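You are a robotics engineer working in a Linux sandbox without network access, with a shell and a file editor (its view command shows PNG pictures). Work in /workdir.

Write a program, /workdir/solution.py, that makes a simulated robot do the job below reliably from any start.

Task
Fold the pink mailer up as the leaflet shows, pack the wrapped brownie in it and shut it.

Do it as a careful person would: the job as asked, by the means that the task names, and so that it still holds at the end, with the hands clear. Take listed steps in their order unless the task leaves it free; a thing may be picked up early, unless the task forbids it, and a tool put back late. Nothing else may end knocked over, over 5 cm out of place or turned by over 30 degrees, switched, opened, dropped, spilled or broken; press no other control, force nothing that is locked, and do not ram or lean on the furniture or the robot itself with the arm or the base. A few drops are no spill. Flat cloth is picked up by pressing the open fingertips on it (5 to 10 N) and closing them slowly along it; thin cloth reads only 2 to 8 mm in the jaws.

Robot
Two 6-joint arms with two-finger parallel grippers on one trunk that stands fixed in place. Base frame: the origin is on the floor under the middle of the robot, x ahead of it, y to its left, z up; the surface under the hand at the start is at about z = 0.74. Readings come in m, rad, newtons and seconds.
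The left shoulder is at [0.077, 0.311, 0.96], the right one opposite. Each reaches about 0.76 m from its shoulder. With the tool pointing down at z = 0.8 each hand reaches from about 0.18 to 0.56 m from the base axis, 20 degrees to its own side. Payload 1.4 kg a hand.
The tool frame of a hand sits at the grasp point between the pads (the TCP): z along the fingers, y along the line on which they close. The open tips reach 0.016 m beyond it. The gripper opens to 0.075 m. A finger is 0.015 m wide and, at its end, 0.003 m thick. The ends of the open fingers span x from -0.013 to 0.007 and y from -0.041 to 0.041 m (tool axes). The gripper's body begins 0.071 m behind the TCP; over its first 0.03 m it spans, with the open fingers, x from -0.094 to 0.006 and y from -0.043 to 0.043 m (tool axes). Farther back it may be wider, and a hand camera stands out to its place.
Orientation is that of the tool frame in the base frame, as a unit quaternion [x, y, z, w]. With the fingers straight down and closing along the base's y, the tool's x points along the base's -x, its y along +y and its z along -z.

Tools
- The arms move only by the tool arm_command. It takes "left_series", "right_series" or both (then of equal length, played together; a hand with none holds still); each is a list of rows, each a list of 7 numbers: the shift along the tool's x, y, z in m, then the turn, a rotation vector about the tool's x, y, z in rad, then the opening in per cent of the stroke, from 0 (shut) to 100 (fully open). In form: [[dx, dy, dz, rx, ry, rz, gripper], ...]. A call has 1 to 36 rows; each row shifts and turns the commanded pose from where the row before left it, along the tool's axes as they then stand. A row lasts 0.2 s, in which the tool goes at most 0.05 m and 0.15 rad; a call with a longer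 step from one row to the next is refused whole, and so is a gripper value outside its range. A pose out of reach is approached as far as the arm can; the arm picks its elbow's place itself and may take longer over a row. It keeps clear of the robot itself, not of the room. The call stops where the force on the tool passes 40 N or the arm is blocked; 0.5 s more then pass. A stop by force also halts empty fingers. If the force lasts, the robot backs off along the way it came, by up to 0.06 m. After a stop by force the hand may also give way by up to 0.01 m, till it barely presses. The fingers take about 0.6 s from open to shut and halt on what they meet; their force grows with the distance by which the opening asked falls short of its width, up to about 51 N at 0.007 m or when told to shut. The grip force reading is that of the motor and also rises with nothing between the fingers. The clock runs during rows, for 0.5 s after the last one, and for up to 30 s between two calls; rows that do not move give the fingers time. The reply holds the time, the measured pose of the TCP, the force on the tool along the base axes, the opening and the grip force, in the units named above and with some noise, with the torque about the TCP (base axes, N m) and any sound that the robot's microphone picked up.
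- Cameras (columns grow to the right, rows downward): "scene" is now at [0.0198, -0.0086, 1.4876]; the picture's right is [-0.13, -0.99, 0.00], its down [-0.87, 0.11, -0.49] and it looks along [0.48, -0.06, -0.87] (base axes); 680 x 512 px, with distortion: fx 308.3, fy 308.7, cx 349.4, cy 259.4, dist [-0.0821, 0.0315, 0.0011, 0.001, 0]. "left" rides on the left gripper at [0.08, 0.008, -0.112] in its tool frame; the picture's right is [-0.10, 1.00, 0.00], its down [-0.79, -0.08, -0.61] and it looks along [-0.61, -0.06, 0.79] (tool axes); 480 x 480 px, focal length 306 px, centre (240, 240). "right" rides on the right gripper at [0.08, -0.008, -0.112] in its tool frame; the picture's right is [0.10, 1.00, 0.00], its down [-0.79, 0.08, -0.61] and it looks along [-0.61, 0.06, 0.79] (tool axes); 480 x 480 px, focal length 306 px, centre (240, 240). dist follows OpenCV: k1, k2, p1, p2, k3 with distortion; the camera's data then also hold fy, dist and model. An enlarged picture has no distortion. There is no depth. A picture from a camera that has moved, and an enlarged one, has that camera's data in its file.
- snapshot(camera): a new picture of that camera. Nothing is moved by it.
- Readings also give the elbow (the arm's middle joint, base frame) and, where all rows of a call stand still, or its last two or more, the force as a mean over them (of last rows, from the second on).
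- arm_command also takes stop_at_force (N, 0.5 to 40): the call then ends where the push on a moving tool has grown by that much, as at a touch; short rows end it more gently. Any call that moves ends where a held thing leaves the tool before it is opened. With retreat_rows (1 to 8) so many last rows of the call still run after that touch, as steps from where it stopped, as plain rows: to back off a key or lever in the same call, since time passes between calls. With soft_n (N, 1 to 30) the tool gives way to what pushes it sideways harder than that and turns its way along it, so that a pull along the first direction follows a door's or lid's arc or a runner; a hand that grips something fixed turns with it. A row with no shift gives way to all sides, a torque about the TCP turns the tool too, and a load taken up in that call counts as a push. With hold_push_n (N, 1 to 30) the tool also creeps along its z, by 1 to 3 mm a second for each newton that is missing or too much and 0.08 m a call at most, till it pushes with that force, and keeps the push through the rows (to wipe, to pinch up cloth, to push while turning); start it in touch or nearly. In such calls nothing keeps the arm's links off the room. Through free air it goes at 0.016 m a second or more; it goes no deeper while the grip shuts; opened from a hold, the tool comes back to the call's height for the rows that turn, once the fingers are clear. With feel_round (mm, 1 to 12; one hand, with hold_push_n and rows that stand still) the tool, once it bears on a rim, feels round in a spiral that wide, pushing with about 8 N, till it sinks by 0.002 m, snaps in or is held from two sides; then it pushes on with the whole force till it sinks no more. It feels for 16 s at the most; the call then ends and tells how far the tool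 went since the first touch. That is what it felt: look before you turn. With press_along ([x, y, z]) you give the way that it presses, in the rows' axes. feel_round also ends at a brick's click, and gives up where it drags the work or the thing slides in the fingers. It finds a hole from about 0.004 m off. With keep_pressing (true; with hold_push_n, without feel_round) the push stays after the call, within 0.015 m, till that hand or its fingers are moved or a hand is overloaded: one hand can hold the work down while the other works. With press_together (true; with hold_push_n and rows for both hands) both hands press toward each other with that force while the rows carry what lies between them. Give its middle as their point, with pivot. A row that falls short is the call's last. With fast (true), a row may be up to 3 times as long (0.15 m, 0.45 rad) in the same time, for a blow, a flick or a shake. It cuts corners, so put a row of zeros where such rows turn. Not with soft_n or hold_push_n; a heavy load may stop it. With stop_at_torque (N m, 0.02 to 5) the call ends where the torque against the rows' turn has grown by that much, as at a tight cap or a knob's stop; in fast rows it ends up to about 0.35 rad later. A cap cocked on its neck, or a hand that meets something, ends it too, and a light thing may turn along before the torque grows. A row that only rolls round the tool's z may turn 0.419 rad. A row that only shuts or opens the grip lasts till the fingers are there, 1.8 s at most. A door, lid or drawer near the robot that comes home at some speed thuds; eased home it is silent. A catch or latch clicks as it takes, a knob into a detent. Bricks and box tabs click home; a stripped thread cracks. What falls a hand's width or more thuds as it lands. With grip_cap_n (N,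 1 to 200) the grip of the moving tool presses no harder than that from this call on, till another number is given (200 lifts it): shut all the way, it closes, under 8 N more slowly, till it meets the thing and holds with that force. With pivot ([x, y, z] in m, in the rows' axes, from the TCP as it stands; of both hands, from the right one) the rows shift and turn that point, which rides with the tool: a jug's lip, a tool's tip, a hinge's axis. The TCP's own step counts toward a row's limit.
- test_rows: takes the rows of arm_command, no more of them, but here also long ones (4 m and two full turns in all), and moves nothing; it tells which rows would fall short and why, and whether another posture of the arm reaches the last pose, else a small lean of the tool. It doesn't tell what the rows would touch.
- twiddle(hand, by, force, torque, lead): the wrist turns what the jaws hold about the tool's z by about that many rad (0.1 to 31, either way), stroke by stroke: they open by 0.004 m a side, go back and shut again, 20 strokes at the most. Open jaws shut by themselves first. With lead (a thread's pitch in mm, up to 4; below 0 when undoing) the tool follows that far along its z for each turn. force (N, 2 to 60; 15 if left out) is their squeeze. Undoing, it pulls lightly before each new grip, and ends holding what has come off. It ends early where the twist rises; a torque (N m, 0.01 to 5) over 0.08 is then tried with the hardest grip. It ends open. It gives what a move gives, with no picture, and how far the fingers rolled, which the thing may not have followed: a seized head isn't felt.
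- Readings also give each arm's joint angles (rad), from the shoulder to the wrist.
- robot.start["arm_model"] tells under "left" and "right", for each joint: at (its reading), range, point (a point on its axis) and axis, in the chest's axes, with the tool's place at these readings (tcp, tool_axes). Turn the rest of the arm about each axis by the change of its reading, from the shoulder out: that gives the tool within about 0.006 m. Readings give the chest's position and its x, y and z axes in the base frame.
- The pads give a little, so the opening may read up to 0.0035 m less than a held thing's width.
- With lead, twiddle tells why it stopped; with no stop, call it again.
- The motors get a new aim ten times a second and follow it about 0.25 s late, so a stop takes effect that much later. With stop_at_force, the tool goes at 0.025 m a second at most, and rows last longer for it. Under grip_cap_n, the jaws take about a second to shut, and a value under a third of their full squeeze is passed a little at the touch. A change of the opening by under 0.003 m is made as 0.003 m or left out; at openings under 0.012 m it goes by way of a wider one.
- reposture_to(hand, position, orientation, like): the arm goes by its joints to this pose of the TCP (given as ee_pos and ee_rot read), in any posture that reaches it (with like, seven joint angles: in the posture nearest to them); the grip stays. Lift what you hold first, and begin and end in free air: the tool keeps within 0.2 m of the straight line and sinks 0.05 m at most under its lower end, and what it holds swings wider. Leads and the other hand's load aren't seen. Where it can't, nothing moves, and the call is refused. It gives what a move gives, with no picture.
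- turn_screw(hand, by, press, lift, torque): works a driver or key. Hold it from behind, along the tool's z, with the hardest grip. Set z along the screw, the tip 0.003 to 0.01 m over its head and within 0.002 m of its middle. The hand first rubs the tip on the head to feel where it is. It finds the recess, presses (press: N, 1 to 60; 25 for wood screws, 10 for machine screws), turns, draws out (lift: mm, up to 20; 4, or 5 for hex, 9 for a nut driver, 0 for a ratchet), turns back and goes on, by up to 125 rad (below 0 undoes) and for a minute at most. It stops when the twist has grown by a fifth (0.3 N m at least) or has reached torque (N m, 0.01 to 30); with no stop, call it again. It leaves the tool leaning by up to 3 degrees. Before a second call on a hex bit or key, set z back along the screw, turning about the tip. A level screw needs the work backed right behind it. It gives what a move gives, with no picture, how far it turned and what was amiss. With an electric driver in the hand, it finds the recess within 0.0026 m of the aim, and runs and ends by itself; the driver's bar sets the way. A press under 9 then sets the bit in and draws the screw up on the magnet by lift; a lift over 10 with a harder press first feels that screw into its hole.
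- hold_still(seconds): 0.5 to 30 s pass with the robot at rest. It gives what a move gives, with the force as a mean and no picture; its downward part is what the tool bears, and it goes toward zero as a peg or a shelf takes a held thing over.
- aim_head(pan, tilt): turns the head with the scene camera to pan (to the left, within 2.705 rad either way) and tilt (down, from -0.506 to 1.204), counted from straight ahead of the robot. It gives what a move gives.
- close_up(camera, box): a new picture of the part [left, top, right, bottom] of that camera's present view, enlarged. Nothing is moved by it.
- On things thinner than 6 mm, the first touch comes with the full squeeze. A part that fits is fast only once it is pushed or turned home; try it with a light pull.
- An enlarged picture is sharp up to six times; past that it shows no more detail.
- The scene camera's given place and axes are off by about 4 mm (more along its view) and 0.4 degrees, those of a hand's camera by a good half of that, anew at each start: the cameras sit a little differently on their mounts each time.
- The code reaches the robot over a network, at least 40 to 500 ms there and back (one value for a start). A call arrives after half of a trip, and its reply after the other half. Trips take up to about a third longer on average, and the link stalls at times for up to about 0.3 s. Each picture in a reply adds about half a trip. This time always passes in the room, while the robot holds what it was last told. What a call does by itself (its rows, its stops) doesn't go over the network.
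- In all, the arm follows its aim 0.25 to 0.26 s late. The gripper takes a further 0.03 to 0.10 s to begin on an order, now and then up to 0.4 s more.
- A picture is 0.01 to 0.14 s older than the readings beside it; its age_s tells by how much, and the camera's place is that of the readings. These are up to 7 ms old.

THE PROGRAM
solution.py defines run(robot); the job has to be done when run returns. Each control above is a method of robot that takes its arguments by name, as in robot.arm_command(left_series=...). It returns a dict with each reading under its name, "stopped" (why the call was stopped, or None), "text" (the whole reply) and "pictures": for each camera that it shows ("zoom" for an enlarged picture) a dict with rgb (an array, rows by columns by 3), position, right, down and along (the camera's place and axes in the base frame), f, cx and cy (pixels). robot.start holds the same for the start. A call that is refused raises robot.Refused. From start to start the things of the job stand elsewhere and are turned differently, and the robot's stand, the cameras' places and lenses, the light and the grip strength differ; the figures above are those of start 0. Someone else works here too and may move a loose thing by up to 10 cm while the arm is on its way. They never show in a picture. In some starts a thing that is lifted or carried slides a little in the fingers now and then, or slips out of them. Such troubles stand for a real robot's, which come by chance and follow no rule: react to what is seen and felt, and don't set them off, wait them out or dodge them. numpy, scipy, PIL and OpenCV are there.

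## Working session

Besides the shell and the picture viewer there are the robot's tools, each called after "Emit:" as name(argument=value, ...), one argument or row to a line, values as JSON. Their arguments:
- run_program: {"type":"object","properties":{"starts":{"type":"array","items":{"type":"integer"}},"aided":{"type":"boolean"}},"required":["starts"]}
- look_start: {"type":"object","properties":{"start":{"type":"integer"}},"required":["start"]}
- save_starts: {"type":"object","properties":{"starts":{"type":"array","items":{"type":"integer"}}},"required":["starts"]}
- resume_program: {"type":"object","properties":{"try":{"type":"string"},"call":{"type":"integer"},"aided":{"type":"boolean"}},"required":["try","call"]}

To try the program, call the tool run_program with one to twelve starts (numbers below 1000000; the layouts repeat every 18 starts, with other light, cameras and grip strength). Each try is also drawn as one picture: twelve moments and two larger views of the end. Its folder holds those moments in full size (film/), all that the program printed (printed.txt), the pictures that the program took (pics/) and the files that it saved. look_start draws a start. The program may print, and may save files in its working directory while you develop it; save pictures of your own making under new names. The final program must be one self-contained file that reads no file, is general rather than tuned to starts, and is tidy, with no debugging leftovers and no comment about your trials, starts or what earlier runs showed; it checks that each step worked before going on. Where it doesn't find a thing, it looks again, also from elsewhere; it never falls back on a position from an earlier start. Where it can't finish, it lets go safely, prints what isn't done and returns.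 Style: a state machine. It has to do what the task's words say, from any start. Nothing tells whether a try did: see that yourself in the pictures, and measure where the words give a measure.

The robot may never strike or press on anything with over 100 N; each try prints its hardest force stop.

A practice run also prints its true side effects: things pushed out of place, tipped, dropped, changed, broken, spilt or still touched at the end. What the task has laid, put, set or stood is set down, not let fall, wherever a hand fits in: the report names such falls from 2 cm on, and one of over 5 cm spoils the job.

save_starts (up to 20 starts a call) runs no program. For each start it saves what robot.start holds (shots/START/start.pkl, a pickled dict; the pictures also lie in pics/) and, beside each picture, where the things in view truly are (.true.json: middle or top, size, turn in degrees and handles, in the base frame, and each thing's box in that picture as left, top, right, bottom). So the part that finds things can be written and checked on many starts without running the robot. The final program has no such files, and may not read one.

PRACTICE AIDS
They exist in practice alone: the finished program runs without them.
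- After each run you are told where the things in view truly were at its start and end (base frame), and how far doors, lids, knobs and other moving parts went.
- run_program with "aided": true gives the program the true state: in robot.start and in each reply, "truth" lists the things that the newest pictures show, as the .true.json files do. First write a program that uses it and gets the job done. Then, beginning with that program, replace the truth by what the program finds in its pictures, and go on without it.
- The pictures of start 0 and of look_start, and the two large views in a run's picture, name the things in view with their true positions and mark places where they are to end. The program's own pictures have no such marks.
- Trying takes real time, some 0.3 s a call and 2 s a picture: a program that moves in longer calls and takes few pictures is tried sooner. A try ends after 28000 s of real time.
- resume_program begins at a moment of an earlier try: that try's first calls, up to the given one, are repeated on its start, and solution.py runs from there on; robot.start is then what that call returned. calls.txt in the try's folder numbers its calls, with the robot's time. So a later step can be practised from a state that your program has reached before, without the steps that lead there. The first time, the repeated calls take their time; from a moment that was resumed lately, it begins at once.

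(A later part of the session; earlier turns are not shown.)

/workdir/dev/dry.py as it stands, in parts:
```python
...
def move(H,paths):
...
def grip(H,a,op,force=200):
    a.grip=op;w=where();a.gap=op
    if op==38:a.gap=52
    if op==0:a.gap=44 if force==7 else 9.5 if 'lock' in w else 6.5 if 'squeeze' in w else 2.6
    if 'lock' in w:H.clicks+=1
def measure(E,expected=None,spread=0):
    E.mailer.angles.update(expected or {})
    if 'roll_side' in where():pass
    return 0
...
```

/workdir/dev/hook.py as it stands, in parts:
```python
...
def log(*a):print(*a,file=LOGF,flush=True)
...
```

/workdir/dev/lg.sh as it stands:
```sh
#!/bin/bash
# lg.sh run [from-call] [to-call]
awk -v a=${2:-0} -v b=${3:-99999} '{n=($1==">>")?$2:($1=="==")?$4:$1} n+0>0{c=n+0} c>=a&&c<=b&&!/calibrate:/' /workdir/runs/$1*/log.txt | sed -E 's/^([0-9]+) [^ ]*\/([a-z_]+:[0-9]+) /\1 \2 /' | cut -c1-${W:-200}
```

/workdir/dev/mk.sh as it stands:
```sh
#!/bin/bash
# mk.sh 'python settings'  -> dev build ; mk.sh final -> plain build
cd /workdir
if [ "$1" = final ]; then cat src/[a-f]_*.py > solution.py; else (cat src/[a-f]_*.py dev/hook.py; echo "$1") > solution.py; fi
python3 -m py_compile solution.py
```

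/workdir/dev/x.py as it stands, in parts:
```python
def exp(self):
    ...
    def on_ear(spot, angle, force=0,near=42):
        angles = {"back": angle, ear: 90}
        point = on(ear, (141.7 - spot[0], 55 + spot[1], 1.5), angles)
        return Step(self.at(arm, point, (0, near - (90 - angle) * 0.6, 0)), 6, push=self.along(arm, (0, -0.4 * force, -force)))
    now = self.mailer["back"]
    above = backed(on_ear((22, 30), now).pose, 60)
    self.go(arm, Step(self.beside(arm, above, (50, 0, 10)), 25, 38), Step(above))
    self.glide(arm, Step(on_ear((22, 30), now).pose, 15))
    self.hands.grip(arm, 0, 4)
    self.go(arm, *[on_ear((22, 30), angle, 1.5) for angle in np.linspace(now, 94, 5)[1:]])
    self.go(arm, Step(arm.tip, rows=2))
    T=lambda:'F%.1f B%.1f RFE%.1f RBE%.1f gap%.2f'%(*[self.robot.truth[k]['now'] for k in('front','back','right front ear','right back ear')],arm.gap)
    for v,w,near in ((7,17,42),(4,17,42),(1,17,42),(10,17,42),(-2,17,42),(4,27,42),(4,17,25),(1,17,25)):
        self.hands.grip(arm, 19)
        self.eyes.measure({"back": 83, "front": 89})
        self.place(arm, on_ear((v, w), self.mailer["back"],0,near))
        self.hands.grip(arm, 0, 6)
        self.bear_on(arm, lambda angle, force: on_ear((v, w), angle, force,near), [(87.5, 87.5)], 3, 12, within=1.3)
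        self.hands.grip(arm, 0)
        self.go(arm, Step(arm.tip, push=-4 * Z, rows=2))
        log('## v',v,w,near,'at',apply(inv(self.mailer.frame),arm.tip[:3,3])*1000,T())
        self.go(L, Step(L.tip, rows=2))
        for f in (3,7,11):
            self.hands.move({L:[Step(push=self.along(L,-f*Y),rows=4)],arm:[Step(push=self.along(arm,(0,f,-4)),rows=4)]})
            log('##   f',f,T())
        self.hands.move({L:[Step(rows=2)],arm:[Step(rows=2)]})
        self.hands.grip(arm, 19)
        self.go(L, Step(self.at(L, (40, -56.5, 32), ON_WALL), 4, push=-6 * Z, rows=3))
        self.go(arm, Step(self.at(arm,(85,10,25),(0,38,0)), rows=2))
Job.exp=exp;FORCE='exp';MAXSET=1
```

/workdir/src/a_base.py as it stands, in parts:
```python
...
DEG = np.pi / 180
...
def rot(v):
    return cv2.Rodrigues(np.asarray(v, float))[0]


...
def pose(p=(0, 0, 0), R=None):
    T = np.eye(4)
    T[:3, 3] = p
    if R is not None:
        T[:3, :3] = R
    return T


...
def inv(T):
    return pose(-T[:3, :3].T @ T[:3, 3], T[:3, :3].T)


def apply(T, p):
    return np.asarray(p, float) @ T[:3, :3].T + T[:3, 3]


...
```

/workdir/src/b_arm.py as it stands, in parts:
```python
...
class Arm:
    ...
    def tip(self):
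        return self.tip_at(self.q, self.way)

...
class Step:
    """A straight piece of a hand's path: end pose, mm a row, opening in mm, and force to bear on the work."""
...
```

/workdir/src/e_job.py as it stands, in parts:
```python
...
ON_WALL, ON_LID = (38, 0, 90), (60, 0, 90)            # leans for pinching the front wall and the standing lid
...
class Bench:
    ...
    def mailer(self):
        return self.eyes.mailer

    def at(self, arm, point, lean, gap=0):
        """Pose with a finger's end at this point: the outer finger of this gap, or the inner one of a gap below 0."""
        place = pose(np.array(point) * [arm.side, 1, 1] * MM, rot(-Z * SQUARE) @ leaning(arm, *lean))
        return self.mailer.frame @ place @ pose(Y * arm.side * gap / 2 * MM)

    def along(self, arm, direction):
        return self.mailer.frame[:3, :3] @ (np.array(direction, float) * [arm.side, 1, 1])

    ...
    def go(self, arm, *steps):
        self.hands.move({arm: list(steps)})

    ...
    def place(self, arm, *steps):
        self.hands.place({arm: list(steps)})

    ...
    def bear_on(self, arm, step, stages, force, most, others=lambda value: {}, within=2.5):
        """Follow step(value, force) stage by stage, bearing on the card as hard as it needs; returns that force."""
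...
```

```bash
cd /workdir && W=170 dev/lg.sh 071_start2 226 260
```

```text
226 exp:1745 R(86,25,32) m(1,1,1) g19 RBE=87
227 SEE exp:1746/measure:804 [398.8  -2.7 -86.7] err[-2.2 -2.7 -0.7] met0.79 wr0.08 front88/89 back80/81
228 exp:1747 R(84,11,26) m(-2,1,0) g19 
229 exp:1747 R(84,11,25) m(-2,1,0) g19 
230 exp:1747 R(83,11,25) m(-2,1,0) g19 
231 exp:1747 R(83,11,25) m(-2,1,0) g19 
232 exp:1748 R(83,11,26) m(-2,1,1) g3 RBE=91
233 bear_on:1179 R(84,3,15) m(-1,-5,-4) g3 F3.2/8 back=92 RBE=89
234 exp:1750 R(84,3,15) m(-1,-5,-4) g3 F3.2/8 
235 exp:1751 R(84,3,15) m(-0,0,0) g3 F4.0/9 
## v 7 17 42 at [84.1  3.3 14.9] F88.5 B92.4 RFE88.8 RBE88.7 gap2.90
236 exp:1753 L(-40,-58,31) m(1,0,1) g3 
237 exp:1755 L(-39,-60,31) m(2,-1,1) g3 F3.0/10 R(85,4,15) m(1,1,0) g3 F5.0/9 
##   f 3 F88.5 B92.4 RFE88.9 RBE88.8 gap2.90
238 exp:1755 L(-39,-64,30) m(2,-6,0) g3 F7.0/11 R(87,6,16) m(2,3,1) g3 F8.1/11 box(400,1,742,-85,0) 
##   f 7 F88.1 B92.4 RFE89.1 RBE88.8 gap2.90
239 exp:1755 L(-39,-67,30) m(3,-9,0) g3 F11.0/13 R(86,8,17) m(2,5,2) g3 F11.7/13 
##   f 11 F87.9 B92.0 RFE89.3 RBE88.8 gap3.00
240 exp:1757 L(-40,-61,32) m(1,-2,2) g3 R(80,9,19) m(-4,6,4) g3 back=87 RBE=92
241 exp:1758 R(82,5,16) m(-3,2,1) g19 back=81 RBE=87
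242 exp:1759 L(-42,-59,30) m(-2,-3,-2) g3 F6.0/11 
243 exp:1760 R(83,12,25) m(-2,2,0) g19 
244 exp:1745 R(84,10,24) m(-1,-0,-1) g19 
245 SEE exp:1746/measure:804 [396.9  -1.9 -86.5] err[-2.1 -2.9 -0.5] met0.80 wr0.08 front89/90 back81/80
246 exp:1747 R(85,6,22) m(-0,-1,-3) g19 
247 exp:1747 R(84,8,24) m(-1,0,-1) g19 
248 exp:1747 R(84,8,25) m(-1,1,-1) g19 
249 exp:1747 R(84,8,25) m(-1,1,-1) g19 
250 exp:1748 R(85,7,24) m(-0,-0,-1) g3 RFE=88
251 bear_on:1179 R(84,6,21) m(-2,1,2) g3 F3.2/11 RBE=90
252 bear_on:1188 R(83,5,21) m(-2,0,2) g3 F4.1/11 
253 bear_on:1188 R(83,4,20) m(-2,-0,0) g3 F5.0/11 back=84
254 exp:1750 R(83,4,19) m(-2,-0,-0) g2 F5.0/11 
255 exp:1751 R(84,5,20) m(0,1,1) g2 F4.0/10 
## v 4 17 42 at [83.7  5.  19.8] F90.6 B84.0 RFE89.1 RBE89.1 gap2.20
256 exp:1753 L(-41,-56,31) m(1,0,1) g3 
257 exp:1755 L(-40,-58,31) m(2,-2,1) g3 F3.0/6 R(86,7,20) m(2,2,1) g2 F5.0/10 
##   f 3 F90.6 B84.0 RFE89.2 RBE89.3 gap2.20
258 exp:1755 L(-40,-63,30) m(2,-7,0) g3 F7.0/5 R(86,9,21) m(2,4,2) g2 F8.1/10 box(398,2,741,-85,0) front=91
##   f 7 F90.7 B84.0 RFE89.4 RBE89.2 gap2.20
   >> 259 ['stops so far: 1', 'stopped in row 4 (left hand): the arm was blocked; the commanded pose is now the measured one']
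259 exp:1755 L(-39,-61,32) m(3,-5,2) g3 F11.0/1 R(84,10,21) m(1,5,2) g2 F11.7/0 
!! SETBACK 259
```

```bash
cd /workdir && python3 - <<'EOF'
s=open('dev/x.py').read()
a=s.index("        self.go(L, Step(L.tip, rows=2))");b=s.index("Job.exp")
s=s[:a]+'''        self.go(L, Step(L.tip, rows=2))
        self.hands.grip(L, 20)
        self.go(L, Step(self.at(L, (40, -56.5, 45), ON_WALL), 6))
        log('##   free',T())
        g=arm.goal
        for a in (5,-5,0):
            self.go(arm,Step(g@inv(pose(g[:3,3],g[:3,:3]))@pose(g[:3,3],rot(Z*a*DEG)@g[:3,:3]),4,push=-4*Z,rows=3))
        log('##   twisted',T())
        for f in (2,4,6):
            self.hands.move({L:[Step(self.at(L, (40, -65, 45), ON_WALL),4,push=self.along(L,-f*Y),rows=3)],arm:[Step(push=self.along(arm,(0,.7*f,-6)),rows=3)]})
            log('##   f',f,T())
            if self.robot.truth['front']['now']<83:break
        self.hands.move({L:[Step(rows=2)],arm:[Step(rows=2)]})
        self.hands.grip(arm, 19)
        self.eyes.measure({"back": 83, "front": 80})
        self.go(L, Step(self.at(L, (40, -56.5, 32), ON_WALL), 4, rows=3))
        self.hands.grip(L, 0)
        self.go(L, Step(push=-6 * Z, rows=2))
        self.go(arm, Step(self.at(arm,(85,10,25),(0,38,0)), rows=2))
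'''+s[b:]
s=s.replace("((7,17,42),(4,17,42),(1,17,42),(10,17,42),(-2,17,42),(4,27,42),(4,17,25),(1,17,25))","((7,17,42),(7,17,42),(4,17,42),(1,17,42),(10,17,42),(-2,17,42),(4,27,42),(4,10,42))")
open('dev/x.py','w').write(s)
EOF
dev/mk.sh "$(cat dev/x.py)"
```

```text
(no output)
```

Emit:
resume_program(
  try="070_start2",
  call=220,
  aided=true,
)

```text
start 2: the program ran to its end; ended at 624 s after 56 calls; force stops 0; side effects: mailer front is still touched; picture: runs/072_start2/film.png
truly, at the start (base frame, m): pink mailer middle [0.346, -0.044, 0.741], turned -30.0 degrees; wrapped brownie middle [0.451, -0.24, 0.754], turned 140.0 degrees; pink mailer inside top [0.348, -0.04, 0.743], turned -30.0 degrees; pink mailer left back ear middle [0.293, 0.084, 0.741], turned to 0.0 degrees (shut 90.0, open 0.0); pink mailer left outer wall middle [0.244, 0.015, 0.741], turned to -0.0 degrees (shut 90.0, open 0.0); pink mailer left wall top middle [0.216, 0.032, 0.741], turned to -0.0 degrees (shut 90.0, open 0.0); pink mailer right front ear middle [0.398, -0.172, 0.741], turned to -0.0 degrees (shut 90.0, open 0.0); pink mailer left inner wall middle [0.189, 0.048, 0.741], turned to 0.0 degrees (shut 90.0, open 0.0); pink mailer front wall middle [0.303, -0.117, 0.741], turned to 0.0 degrees (shut 90.0, open 0.0); pink mailer left lid wing middle [0.347, 0.153, 0.741], turned to 0.0 degrees (shut 90.0, open 0.0); pink mailer back wall middle [0.389, 0.03, 0.741], turned to -0.0 degrees (shut 90.0, open 0.0); pink mailer left front ear middle [0.208, -0.061, 0.741], turned to -0.0 degrees (shut 90.0, open 0.0); pink mailer right outer wall middle [0.447, -0.103, 0.741], turned to -0.0 degrees (shut 90.0, open 0.0); pink mailer right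 wall top middle [0.475, -0.119, 0.741], turned to 0.0 degrees (shut 90.0, open 0.0); pink mailer lid middle [0.431, 0.103, 0.741], turned to -0.0 degrees (shut 90.0, open 0.0); pink mailer right inner wall middle [0.503, -0.135, 0.741], turned to 0.0 degrees (shut 90.0, open 0.0)
truly, at the end (base frame, m): pink mailer middle [0.43, -0.011, 0.742], turned -89.0 degrees; wrapped brownie middle [0.552, -0.26, 0.754], turned 91.0 degrees; pink mailer inside top [0.434, -0.011, 0.743], turned -89.0 degrees; pink mailer right back ear middle [0.468, -0.097, 0.773], turned to 87.2 degrees (shut 90.0, open 0.0); pink mailer right outer wall middle [0.431, -0.129, 0.742], turned to 0.3 degrees (shut 90.0, open 0.0); pink mailer left front ear middle [0.376, 0.072, 0.779], turned to 90.8 degrees (shut 90.0, open 0.0); pink mailer right front ear middle [0.378, -0.097, 0.779], turned to 89.3 degrees (shut 90.0, open 0.0); pink mailer front wall middle [0.356, -0.012, 0.765], turned to 53.8 degrees (shut 90.0, open 0.0); pink mailer right wall top middle [0.432, -0.161, 0.742], turned to 0.5 degrees (shut 90.0, open 0.0); pink mailer right inner wall middle [0.432, -0.193, 0.742], turned to -0.0 degrees (shut 90.0, open 0.0); pink mailer back wall middle [0.491, -0.011, 0.77], turned to 80.3 degrees (shut 90.0, open 0.0); pink mailer right lid wing middle [0.507, -0.109, 0.854], turned to 0.3 degrees (shut 90.0, open 0.0); pink mailer left outer wall middle [0.428, 0.106, 0.742], turned to 0.0 degrees (shut 90.0, open 0.0); pink mailer left back ear middle [0.466, 0.076, 0.773], turned to 84.7 degrees (shut 90.0, open 0.0); pink mailer left wall top middle [0.428, 0.138, 0.742], turned to 0.6 degrees (shut 90.0, open 0.0); pink mailer lid middle [0.505, -0.01, 0.853], turned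 to 0.1 degrees (shut 90.0, open 0.0)
truly, parts that move: pink mailer left back ear turns from 90 (shut) to 0 (open) degrees: 0 at the start, 0 to 84.9 on the way, 84.7 at the end; pink mailer left outer wall turns from 90 (shut) to 0 (open) degrees: -0 at the start, -0 to 0.5 on the way, 0 at the end; pink mailer left wall top turns from 90 (shut) to 0 (open) degrees: -0 at the start, -0 to 0.7 on the way, 0.6 at the end; pink mailer right front ear turns from 90 (shut) to 0 (open) degrees: -0 at the start, -0 to 98.6 on the way, 89.3 at the end; pink mailer left inner wall turns from 90 (shut) to 0 (open) degrees: 0 at the start, -0.1 to 0 on the way, -0.1 at the end; pink mailer front wall turns from 90 (shut) to 0 (open) degrees: 0 at the start, 0 to 88.7 on the way, 53.8 at the end; pink mailer left lid wing turns from 90 (shut) to 0 (open) degrees: 0 at the start, 0 to 20.3 on the way, 20.2 at the end; pink mailer back wall turns from 90 (shut) to 0 (open) degrees: -0 at the start, -0 to 92.4 on the way, 80.3 at the end
exp: the mailer cannot be made out
exp@220 recover@276 276
```

```bash
cd /workdir && grep -E '^##|>>|!!' runs/072*/log.txt | cut -c1-150
```

```text
## v 7 17 42 at [84.1  3.1 14.5] F88.5 B91.7 RFE89.4 RBE89.4 gap2.90
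##   free F88.6 B92.4 RFE89.7 RBE89.7 gap2.90
##   twisted F87.9 B92.4 RFE90.0 RBE89.9 gap2.90
##   f 2 F87.8 B92.4 RFE90.1 RBE89.9 gap2.90
##   f 4 F87.4 B92.4 RFE90.1 RBE89.8 gap2.90
##   f 6 F48.7 B92.3 RFE90.3 RBE90.0 gap2.90
## v 7 17 42 at [83.7  7.5 21.1] F85.5 B81.0 RFE89.2 RBE89.3 gap2.60
##   free F85.5 B81.0 RFE89.1 RBE89.2 gap2.60
##   twisted F85.0 B81.3 RFE89.6 RBE89.7 gap2.60
##   f 2 F84.9 B81.4 RFE90.3 RBE90.3 gap2.60
##   f 4 F84.9 B81.4 RFE91.1 RBE90.7 gap2.60
##   f 6 F83.6 B81.3 RFE91.6 RBE90.1 gap2.60
!! SETBACK 276
```

```bash
cd /workdir && python3 - <<'EOF'
s=open('dev/x.py').read()
a=s.index("    for v,w,near in");b=s.index("Job.exp")
s=s[:a]+'''    self.hands.grip(arm, 0)
    G=lambda:'ff%.0f Lgap%.2f'%(self.hands.reply['right_finger_force'],L.gap)
    log('## back only',T(),G())
    self.hands.grip(arm, 19)
    self.eyes.measure({"back": 83, "front": 89})
    for v,w in ((12,24),(10,24),(8,24),(6,24),(4,24),(2,24),(0,24),(-3,24),(-12,24),(0,14),(3,14),(6,14),(9,14),(9,32),(6,32),(3,32)):
        self.place(arm, Step(self.at(arm,(85.2,v,w),(0,42,0)),6))
        self.hands.grip(arm, 0)
        log('## v',v,w,'at',apply(inv(self.mailer.frame),arm.tip[:3,3])*1000,T(),G())
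        self.hands.grip(arm, 12)
'''+s[b:]
open('dev/x.py','w').write(s)
EOF
dev/mk.sh "$(cat dev/x.py)"
```

```text
(no output)
```

Emit:
resume_program(
  try="070_start2",
  call=220,
  aided=true,
)

```text
start 2: the program ran to its end; ended at 678 s after 101 calls; force stops 0; side effects: mailer front is still touched; picture: runs/073_start2/film.png
truly, at the start (base frame, m): pink mailer middle [0.346, -0.044, 0.741], turned -30.0 degrees; wrapped brownie middle [0.451, -0.24, 0.754], turned 140.0 degrees; pink mailer inside top [0.348, -0.04, 0.743], turned -30.0 degrees; pink mailer left back ear middle [0.293, 0.084, 0.741], turned to 0.0 degrees (shut 90.0, open 0.0); pink mailer left outer wall middle [0.244, 0.015, 0.741], turned to -0.0 degrees (shut 90.0, open 0.0); pink mailer left wall top middle [0.216, 0.032, 0.741], turned to -0.0 degrees (shut 90.0, open 0.0); pink mailer right front ear middle [0.398, -0.172, 0.741], turned to -0.0 degrees (shut 90.0, open 0.0); pink mailer left inner wall middle [0.189, 0.048, 0.741], turned to 0.0 degrees (shut 90.0, open 0.0); pink mailer front wall middle [0.303, -0.117, 0.741], turned to 0.0 degrees (shut 90.0, open 0.0); pink mailer left lid wing middle [0.347, 0.153, 0.741], turned to 0.0 degrees (shut 90.0, open 0.0); pink mailer back wall middle [0.389, 0.03, 0.741], turned to -0.0 degrees (shut 90.0, open 0.0); pink mailer left front ear middle [0.208, -0.061, 0.741], turned to -0.0 degrees (shut 90.0, open 0.0); pink mailer right outer wall middle [0.447, -0.103, 0.741], turned to -0.0 degrees (shut 90.0, open 0.0); pink mailer right wall top middle [0.475, -0.119, 0.741], turned to 0.0 degrees (shut 90.0, open 0.0); pink mailer lid middle [0.431, 0.103, 0.741], turned to -0.0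 degrees (shut 90.0, open 0.0); pink mailer right inner wall middle [0.503, -0.135, 0.741], turned to 0.0 degrees (shut 90.0, open 0.0)
truly, at the end (base frame, m): pink mailer middle [0.4, 0.0, 0.741], turned -87.0 degrees; wrapped brownie middle [0.552, -0.26, 0.754], turned 91.0 degrees; pink mailer inside top [0.404, 0.0, 0.743], turned -87.0 degrees; pink mailer right front ear middle [0.372, -0.087, 0.77], turned to 89.1 degrees (shut 90.0, open 0.0); pink mailer right back ear middle [0.442, -0.084, 0.773], turned to 87.2 degrees (shut 90.0, open 0.0); pink mailer left front ear middle [0.363, 0.082, 0.77], turned to 90.9 degrees (shut 90.0, open 0.0); pink mailer right outer wall middle [0.407, -0.118, 0.741], turned to 0.0 degrees (shut 90.0, open 0.0); pink mailer front wall middle [0.343, -0.003, 0.77], turned to 87.8 degrees (shut 90.0, open 0.0); pink mailer right wall top middle [0.408, -0.15, 0.742], turned to 0.5 degrees (shut 90.0, open 0.0); pink mailer left outer wall middle [0.394, 0.117, 0.742], turned to 0.4 degrees (shut 90.0, open 0.0); pink mailer left back ear middle [0.433, 0.089, 0.773], turned to 84.8 degrees (shut 90.0, open 0.0); pink mailer right inner wall middle [0.41, -0.182, 0.742], turned to -0.0 degrees (shut 90.0, open 0.0); pink mailer back wall middle [0.462, 0.003, 0.77], turned to 79.0 degrees (shut 90.0, open 0.0); pink mailer right lid wing middle [0.483, -0.094, 0.853], turned to 0.3 degrees (shut 90.0, open 0.0); pink mailer left wall top middle [0.392, 0.149, 0.742], turned to 0.6 degrees (shut 90.0, open 0.0); pink mailer lid middle [0.478, 0.004, 0.852], turned to 0.3 degrees (shut 90.0, open 0.0)
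truly, parts that move: pink mailer left back ear turns from 90 (shut) to 0 (open) degrees: 0 at the start, 0 to 84.9 on the way, 84.8 at the end; pink mailer left outer wall turns from 90 (shut) to 0 (open) degrees: -0 at the start, -0 to 0.5 on the way, 0.4 at the end; pink mailer left wall top turns from 90 (shut) to 0 (open) degrees: -0 at the start, -0 to 0.7 on the way, 0.6 at the end; pink mailer right front ear turns from 90 (shut) to 0 (open) degrees: -0 at the start, -0 to 90.3 on the way, 89.1 at the end; pink mailer left inner wall turns from 90 (shut) to 0 (open) degrees: 0 at the start, -0.1 to 0 on the way, -0.1 at the end; pink mailer front wall turns from 90 (shut) to 0 (open) degrees: 0 at the start, 0 to 88.7 on the way, 87.8 at the end; pink mailer left lid wing turns from 90 (shut) to 0 (open) degrees: 0 at the start, 0 to 0 on the way, 0 at the end; pink mailer back wall turns from 90 (shut) to 0 (open) degrees: -0 at the start, -0 to 82.4 on the way, 79 at the end
exp@220 321
```

```bash
cd /workdir && grep -E '^##|>>|!!' runs/073*/log.txt | cut -c1-150
```

```text
## back only F88.5 B82.4 RFE90.2 RBE89.1 gap2.40 ff27 Lgap2.60
## v 12 24 at [85.  14.2 24.6] F88.3 B80.8 RFE88.7 RBE88.9 gap2.20 ff52 Lgap2.60
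## v 10 24 at [85.2 10.1 22.8] F88.2 B80.8 RFE88.3 RBE88.4 gap2.10 ff52 Lgap2.60
## v 8 24 at [84.9  8.4 22.4] F88.2 B80.6 RFE88.5 RBE88.6 gap2.10 ff52 Lgap2.60
## v 6 24 at [84.4  7.2 23.4] F88.1 B80.5 RFE89.5 RBE89.5 gap2.10 ff52 Lgap2.60
## v 4 24 at [85.1  4.6 22.8] F88.1 B80.5 RFE88.8 RBE89.0 gap2.10 ff52 Lgap2.60
## v 2 24 at [84.5  2.9 23.5] F88.0 B80.5 RFE89.2 RBE89.4 gap1.90 ff52 Lgap2.60
## v 0 24 at [83.9  1.7 24. ] F88.0 B79.9 RFE90.2 RBE90.3 gap1.90 ff52 Lgap2.60
## v -3 24 at [84.9 -2.9 23.2] F87.9 B79.8 RFE89.9 RBE87.2 gap1.90 ff52 Lgap2.60
## v -12 24 at [ 84.1 -12.7  22. ] F87.8 B79.7 RFE90.3 RBE87.2 gap2.10 ff52 Lgap2.60
## v 0 14 at [84.7  0.4 13.2] F87.9 B79.7 RFE90.0 RBE90.2 gap1.90 ff52 Lgap2.60
## v 3 14 at [85.1  1.5 12.5] F87.9 B79.6 RFE89.1 RBE89.3 gap2.10 ff52 Lgap2.60
## v 6 14 at [84.7  5.8 13.9] F87.8 B79.6 RFE89.8 RBE89.9 gap2.20 ff52 Lgap2.60
## v 9 14 at [84.5 10.5 14.3] F87.8 B79.2 RFE90.0 RBE90.1 gap2.10 ff52 Lgap2.60
## v 9 32 at [84.5 10.3 31.2] F87.8 B79.1 RFE90.1 RBE90.3 gap1.90 ff52 Lgap2.60
## v 6 32 at [84.1  8.2 32. ] F87.8 B79.1 RFE89.7 RBE89.8 gap1.90 ff52 Lgap2.60
## v 3 32 at [84.7  2.6 30.3] F87.8 B79.0 RFE89.1 RBE89.3 gap1.90 ff52 Lgap2.60
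```

```bash
cd /workdir && python3 - <<'EOF'
s=open('dev/x.py').read()
a=s.index("    self.hands.grip(arm, 0)\n    G=");b=s.index("Job.exp")
s=s[:a]+'''    G=lambda:'ff%.0f'%(self.hands.reply['right_finger_force'])
    for trial in range(3):
        v,w=7,17
        self.hands.grip(arm, 19)
        self.eyes.measure({"back": 83, "front": 89})
        self.place(arm, on_ear((v, w), self.mailer["back"]))
        self.hands.grip(arm, 0, 6);log('## cap6',T(),G())
        self.bear_on(arm, lambda angle, force: on_ear((v, w), angle, force), [(87.5, 87.5)], 3, 12, within=1.3);log('## borne',T(),G())
        for op,cap in [((0,200),(0,200),(0,45),(0,200),(1,200),(0,200)),((0,45),(0,200)),((1,200),(0,200))][trial]:
            self.hands.grip(arm, op, cap);log('##   ',op,cap,T(),G())
        self.go(arm, Step(arm.tip, push=-4 * Z, rows=2));log('## moved',T(),G())
        self.go(arm, Step(rows=2))
'''+s[b:]
open('dev/x.py','w').write(s)
EOF
dev/mk.sh "$(cat dev/x.py)"
```

```text
(no output)
```

Emit:
resume_program(
  try="070_start2",
  call=220,
  aided=true,
)

```text
start 2: the program ran to its end; ended at 605 s after 45 calls; force stops 0; side effects: mailer front is still touched; mailer right front ear is still touched; mailer right back ear is still touched; picture: runs/074_start2/film.png
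truly, at the start (base frame, m): pink mailer middle [0.346, -0.044, 0.741], turned -30.0 degrees; wrapped brownie middle [0.451, -0.24, 0.754], turned 140.0 degrees; pink mailer inside top [0.348, -0.04, 0.743], turned -30.0 degrees; pink mailer left back ear middle [0.293, 0.084, 0.741], turned to 0.0 degrees (shut 90.0, open 0.0); pink mailer left outer wall middle [0.244, 0.015, 0.741], turned to -0.0 degrees (shut 90.0, open 0.0); pink mailer left wall top middle [0.216, 0.032, 0.741], turned to -0.0 degrees (shut 90.0, open 0.0); pink mailer right front ear middle [0.398, -0.172, 0.741], turned to -0.0 degrees (shut 90.0, open 0.0); pink mailer left inner wall middle [0.189, 0.048, 0.741], turned to 0.0 degrees (shut 90.0, open 0.0); pink mailer front wall middle [0.303, -0.117, 0.741], turned to 0.0 degrees (shut 90.0, open 0.0); pink mailer left lid wing middle [0.347, 0.153, 0.741], turned to 0.0 degrees (shut 90.0, open 0.0); pink mailer back wall middle [0.389, 0.03, 0.741], turned to -0.0 degrees (shut 90.0, open 0.0); pink mailer left front ear middle [0.208, -0.061, 0.741], turned to -0.0 degrees (shut 90.0, open 0.0); pink mailer right outer wall middle [0.447, -0.103, 0.741], turned to -0.0 degrees (shut 90.0, open 0.0); pink mailer right wall top middle [0.475, -0.119, 0.741], turned to 0.0 degrees (shut 90.0, open 0.0); pink mailer lid middle [0.431, 0.103, 0.741], turned to -0.0 degrees (shut 90.0, open 0.0); pink mailer right inner wall middle [0.503, -0.135, 0.741], turned to 0.0 degrees (shut 90.0, open 0.0)
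truly, at the end (base frame, m): pink mailer middle [0.401, 0.0, 0.741], turned -87.0 degrees; wrapped brownie middle [0.552, -0.26, 0.754], turned 91.0 degrees; pink mailer inside top [0.405, 0.0, 0.743], turned -87.0 degrees; pink mailer right front ear middle [0.374, -0.087, 0.77], turned to 89.4 degrees (shut 90.0, open 0.0); pink mailer right back ear middle [0.437, -0.083, 0.769], turned to 89.5 degrees (shut 90.0, open 0.0); pink mailer right outer wall middle [0.408, -0.117, 0.742], turned to 0.0 degrees (shut 90.0, open 0.0); pink mailer left front ear middle [0.363, 0.083, 0.77], turned to 91.0 degrees (shut 90.0, open 0.0); pink mailer front wall middle [0.344, -0.003, 0.77], turned to 88.2 degrees (shut 90.0, open 0.0); pink mailer right wall top middle [0.41, -0.149, 0.742], turned to 0.5 degrees (shut 90.0, open 0.0); pink mailer left back ear middle [0.427, 0.089, 0.769], turned to 84.9 degrees (shut 90.0, open 0.0); pink mailer left outer wall middle [0.394, 0.118, 0.742], turned to 0.4 degrees (shut 90.0, open 0.0); pink mailer right inner wall middle [0.412, -0.181, 0.742], turned to -0.0 degrees (shut 90.0, open 0.0); pink mailer right lid wing middle [0.461, -0.095, 0.855], turned to 0.3 degrees (shut 90.0, open 0.0); pink mailer back wall middle [0.457, 0.004, 0.771], turned to 90.7 degrees (shut 90.0, open 0.0); pink mailer left wall top middle [0.392, 0.15, 0.742], turned to 0.7 degrees (shut 90.0, open 0.0); pink mailer lid middle [0.456, 0.004, 0.854], turned to 0.4 degrees (shut 90.0, open 0.0)
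truly, parts that move: pink mailer left back ear turns from 90 (shut) to 0 (open) degrees: 0 at the start, 0 to 84.9 on the way, 84.9 at the end; pink mailer left outer wall turns from 90 (shut) to 0 (open) degrees: -0 at the start, -0 to 0.5 on the way, 0.4 at the end; pink mailer left wall top turns from 90 (shut) to 0 (open) degrees: -0 at the start, -0 to 0.7 on the way, 0.7 at the end; pink mailer right front ear turns from 90 (shut) to 0 (open) degrees: -0 at the start, -0 to 90.2 on the way, 89.4 at the end; pink mailer left inner wall turns from 90 (shut) to 0 (open) degrees: 0 at the start, -0.1 to 0 on the way, -0.1 at the end; pink mailer front wall turns from 90 (shut) to 0 (open) degrees: 0 at the start, 0 to 88.7 on the way, 88.2 at the end; pink mailer left lid wing turns from 90 (shut) to 0 (open) degrees: 0 at the start, 0 to 20.3 on the way, 20.2 at the end; pink mailer back wall turns from 90 (shut) to 0 (open) degrees: -0 at the start, -0 to 92.4 on the way, 90.7 at the end
exp@220 265
```

```bash
cd /workdir && grep -E '^##|>>|!!' runs/074*/log.txt | cut -c1-150
```

```text
## cap6 F88.5 B80.7 RFE89.9 RBE89.6 gap2.90 ff6
## borne F88.5 B92.4 RFE89.0 RBE89.0 gap2.90 ff6
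##    0 200 F88.5 B92.4 RFE89.0 RBE89.0 gap2.90 ff6
##    0 200 F88.5 B92.4 RFE89.0 RBE89.0 gap2.90 ff6
##    0 45 F88.6 B92.4 RFE89.1 RBE89.0 gap2.20 ff52
##    0 200 F88.6 B92.4 RFE89.1 RBE89.1 gap2.20 ff52
##    1 200 F88.6 B92.4 RFE89.1 RBE89.1 gap2.20 ff52
##    0 200 F88.6 B92.4 RFE89.1 RBE89.1 gap2.20 ff52
## moved F88.6 B92.4 RFE89.2 RBE89.1 gap2.20 ff52
## cap6 F88.4 B80.5 RFE89.5 RBE89.5 gap2.70 ff9
## borne F88.5 B88.2 RFE89.1 RBE89.0 gap2.90 ff9
##    0 45 F88.5 B88.2 RFE88.9 RBE88.9 gap2.20 ff52
##    0 200 F88.5 B88.2 RFE88.9 RBE88.9 gap2.20 ff52
## moved F88.5 B88.2 RFE88.8 RBE88.8 gap2.20 ff52
## cap6 F88.1 B80.7 RFE88.9 RBE88.9 gap2.70 ff8
## borne F88.2 B90.7 RFE89.4 RBE89.4 gap2.90 ff8
##    1 200 F88.2 B90.7 RFE89.3 RBE89.3 gap2.20 ff52
##    0 200 F88.2 B90.7 RFE89.4 RBE89.4 gap2.20 ff51
## moved F88.2 B90.7 RFE89.3 RBE89.4 gap2.20 ff52
```

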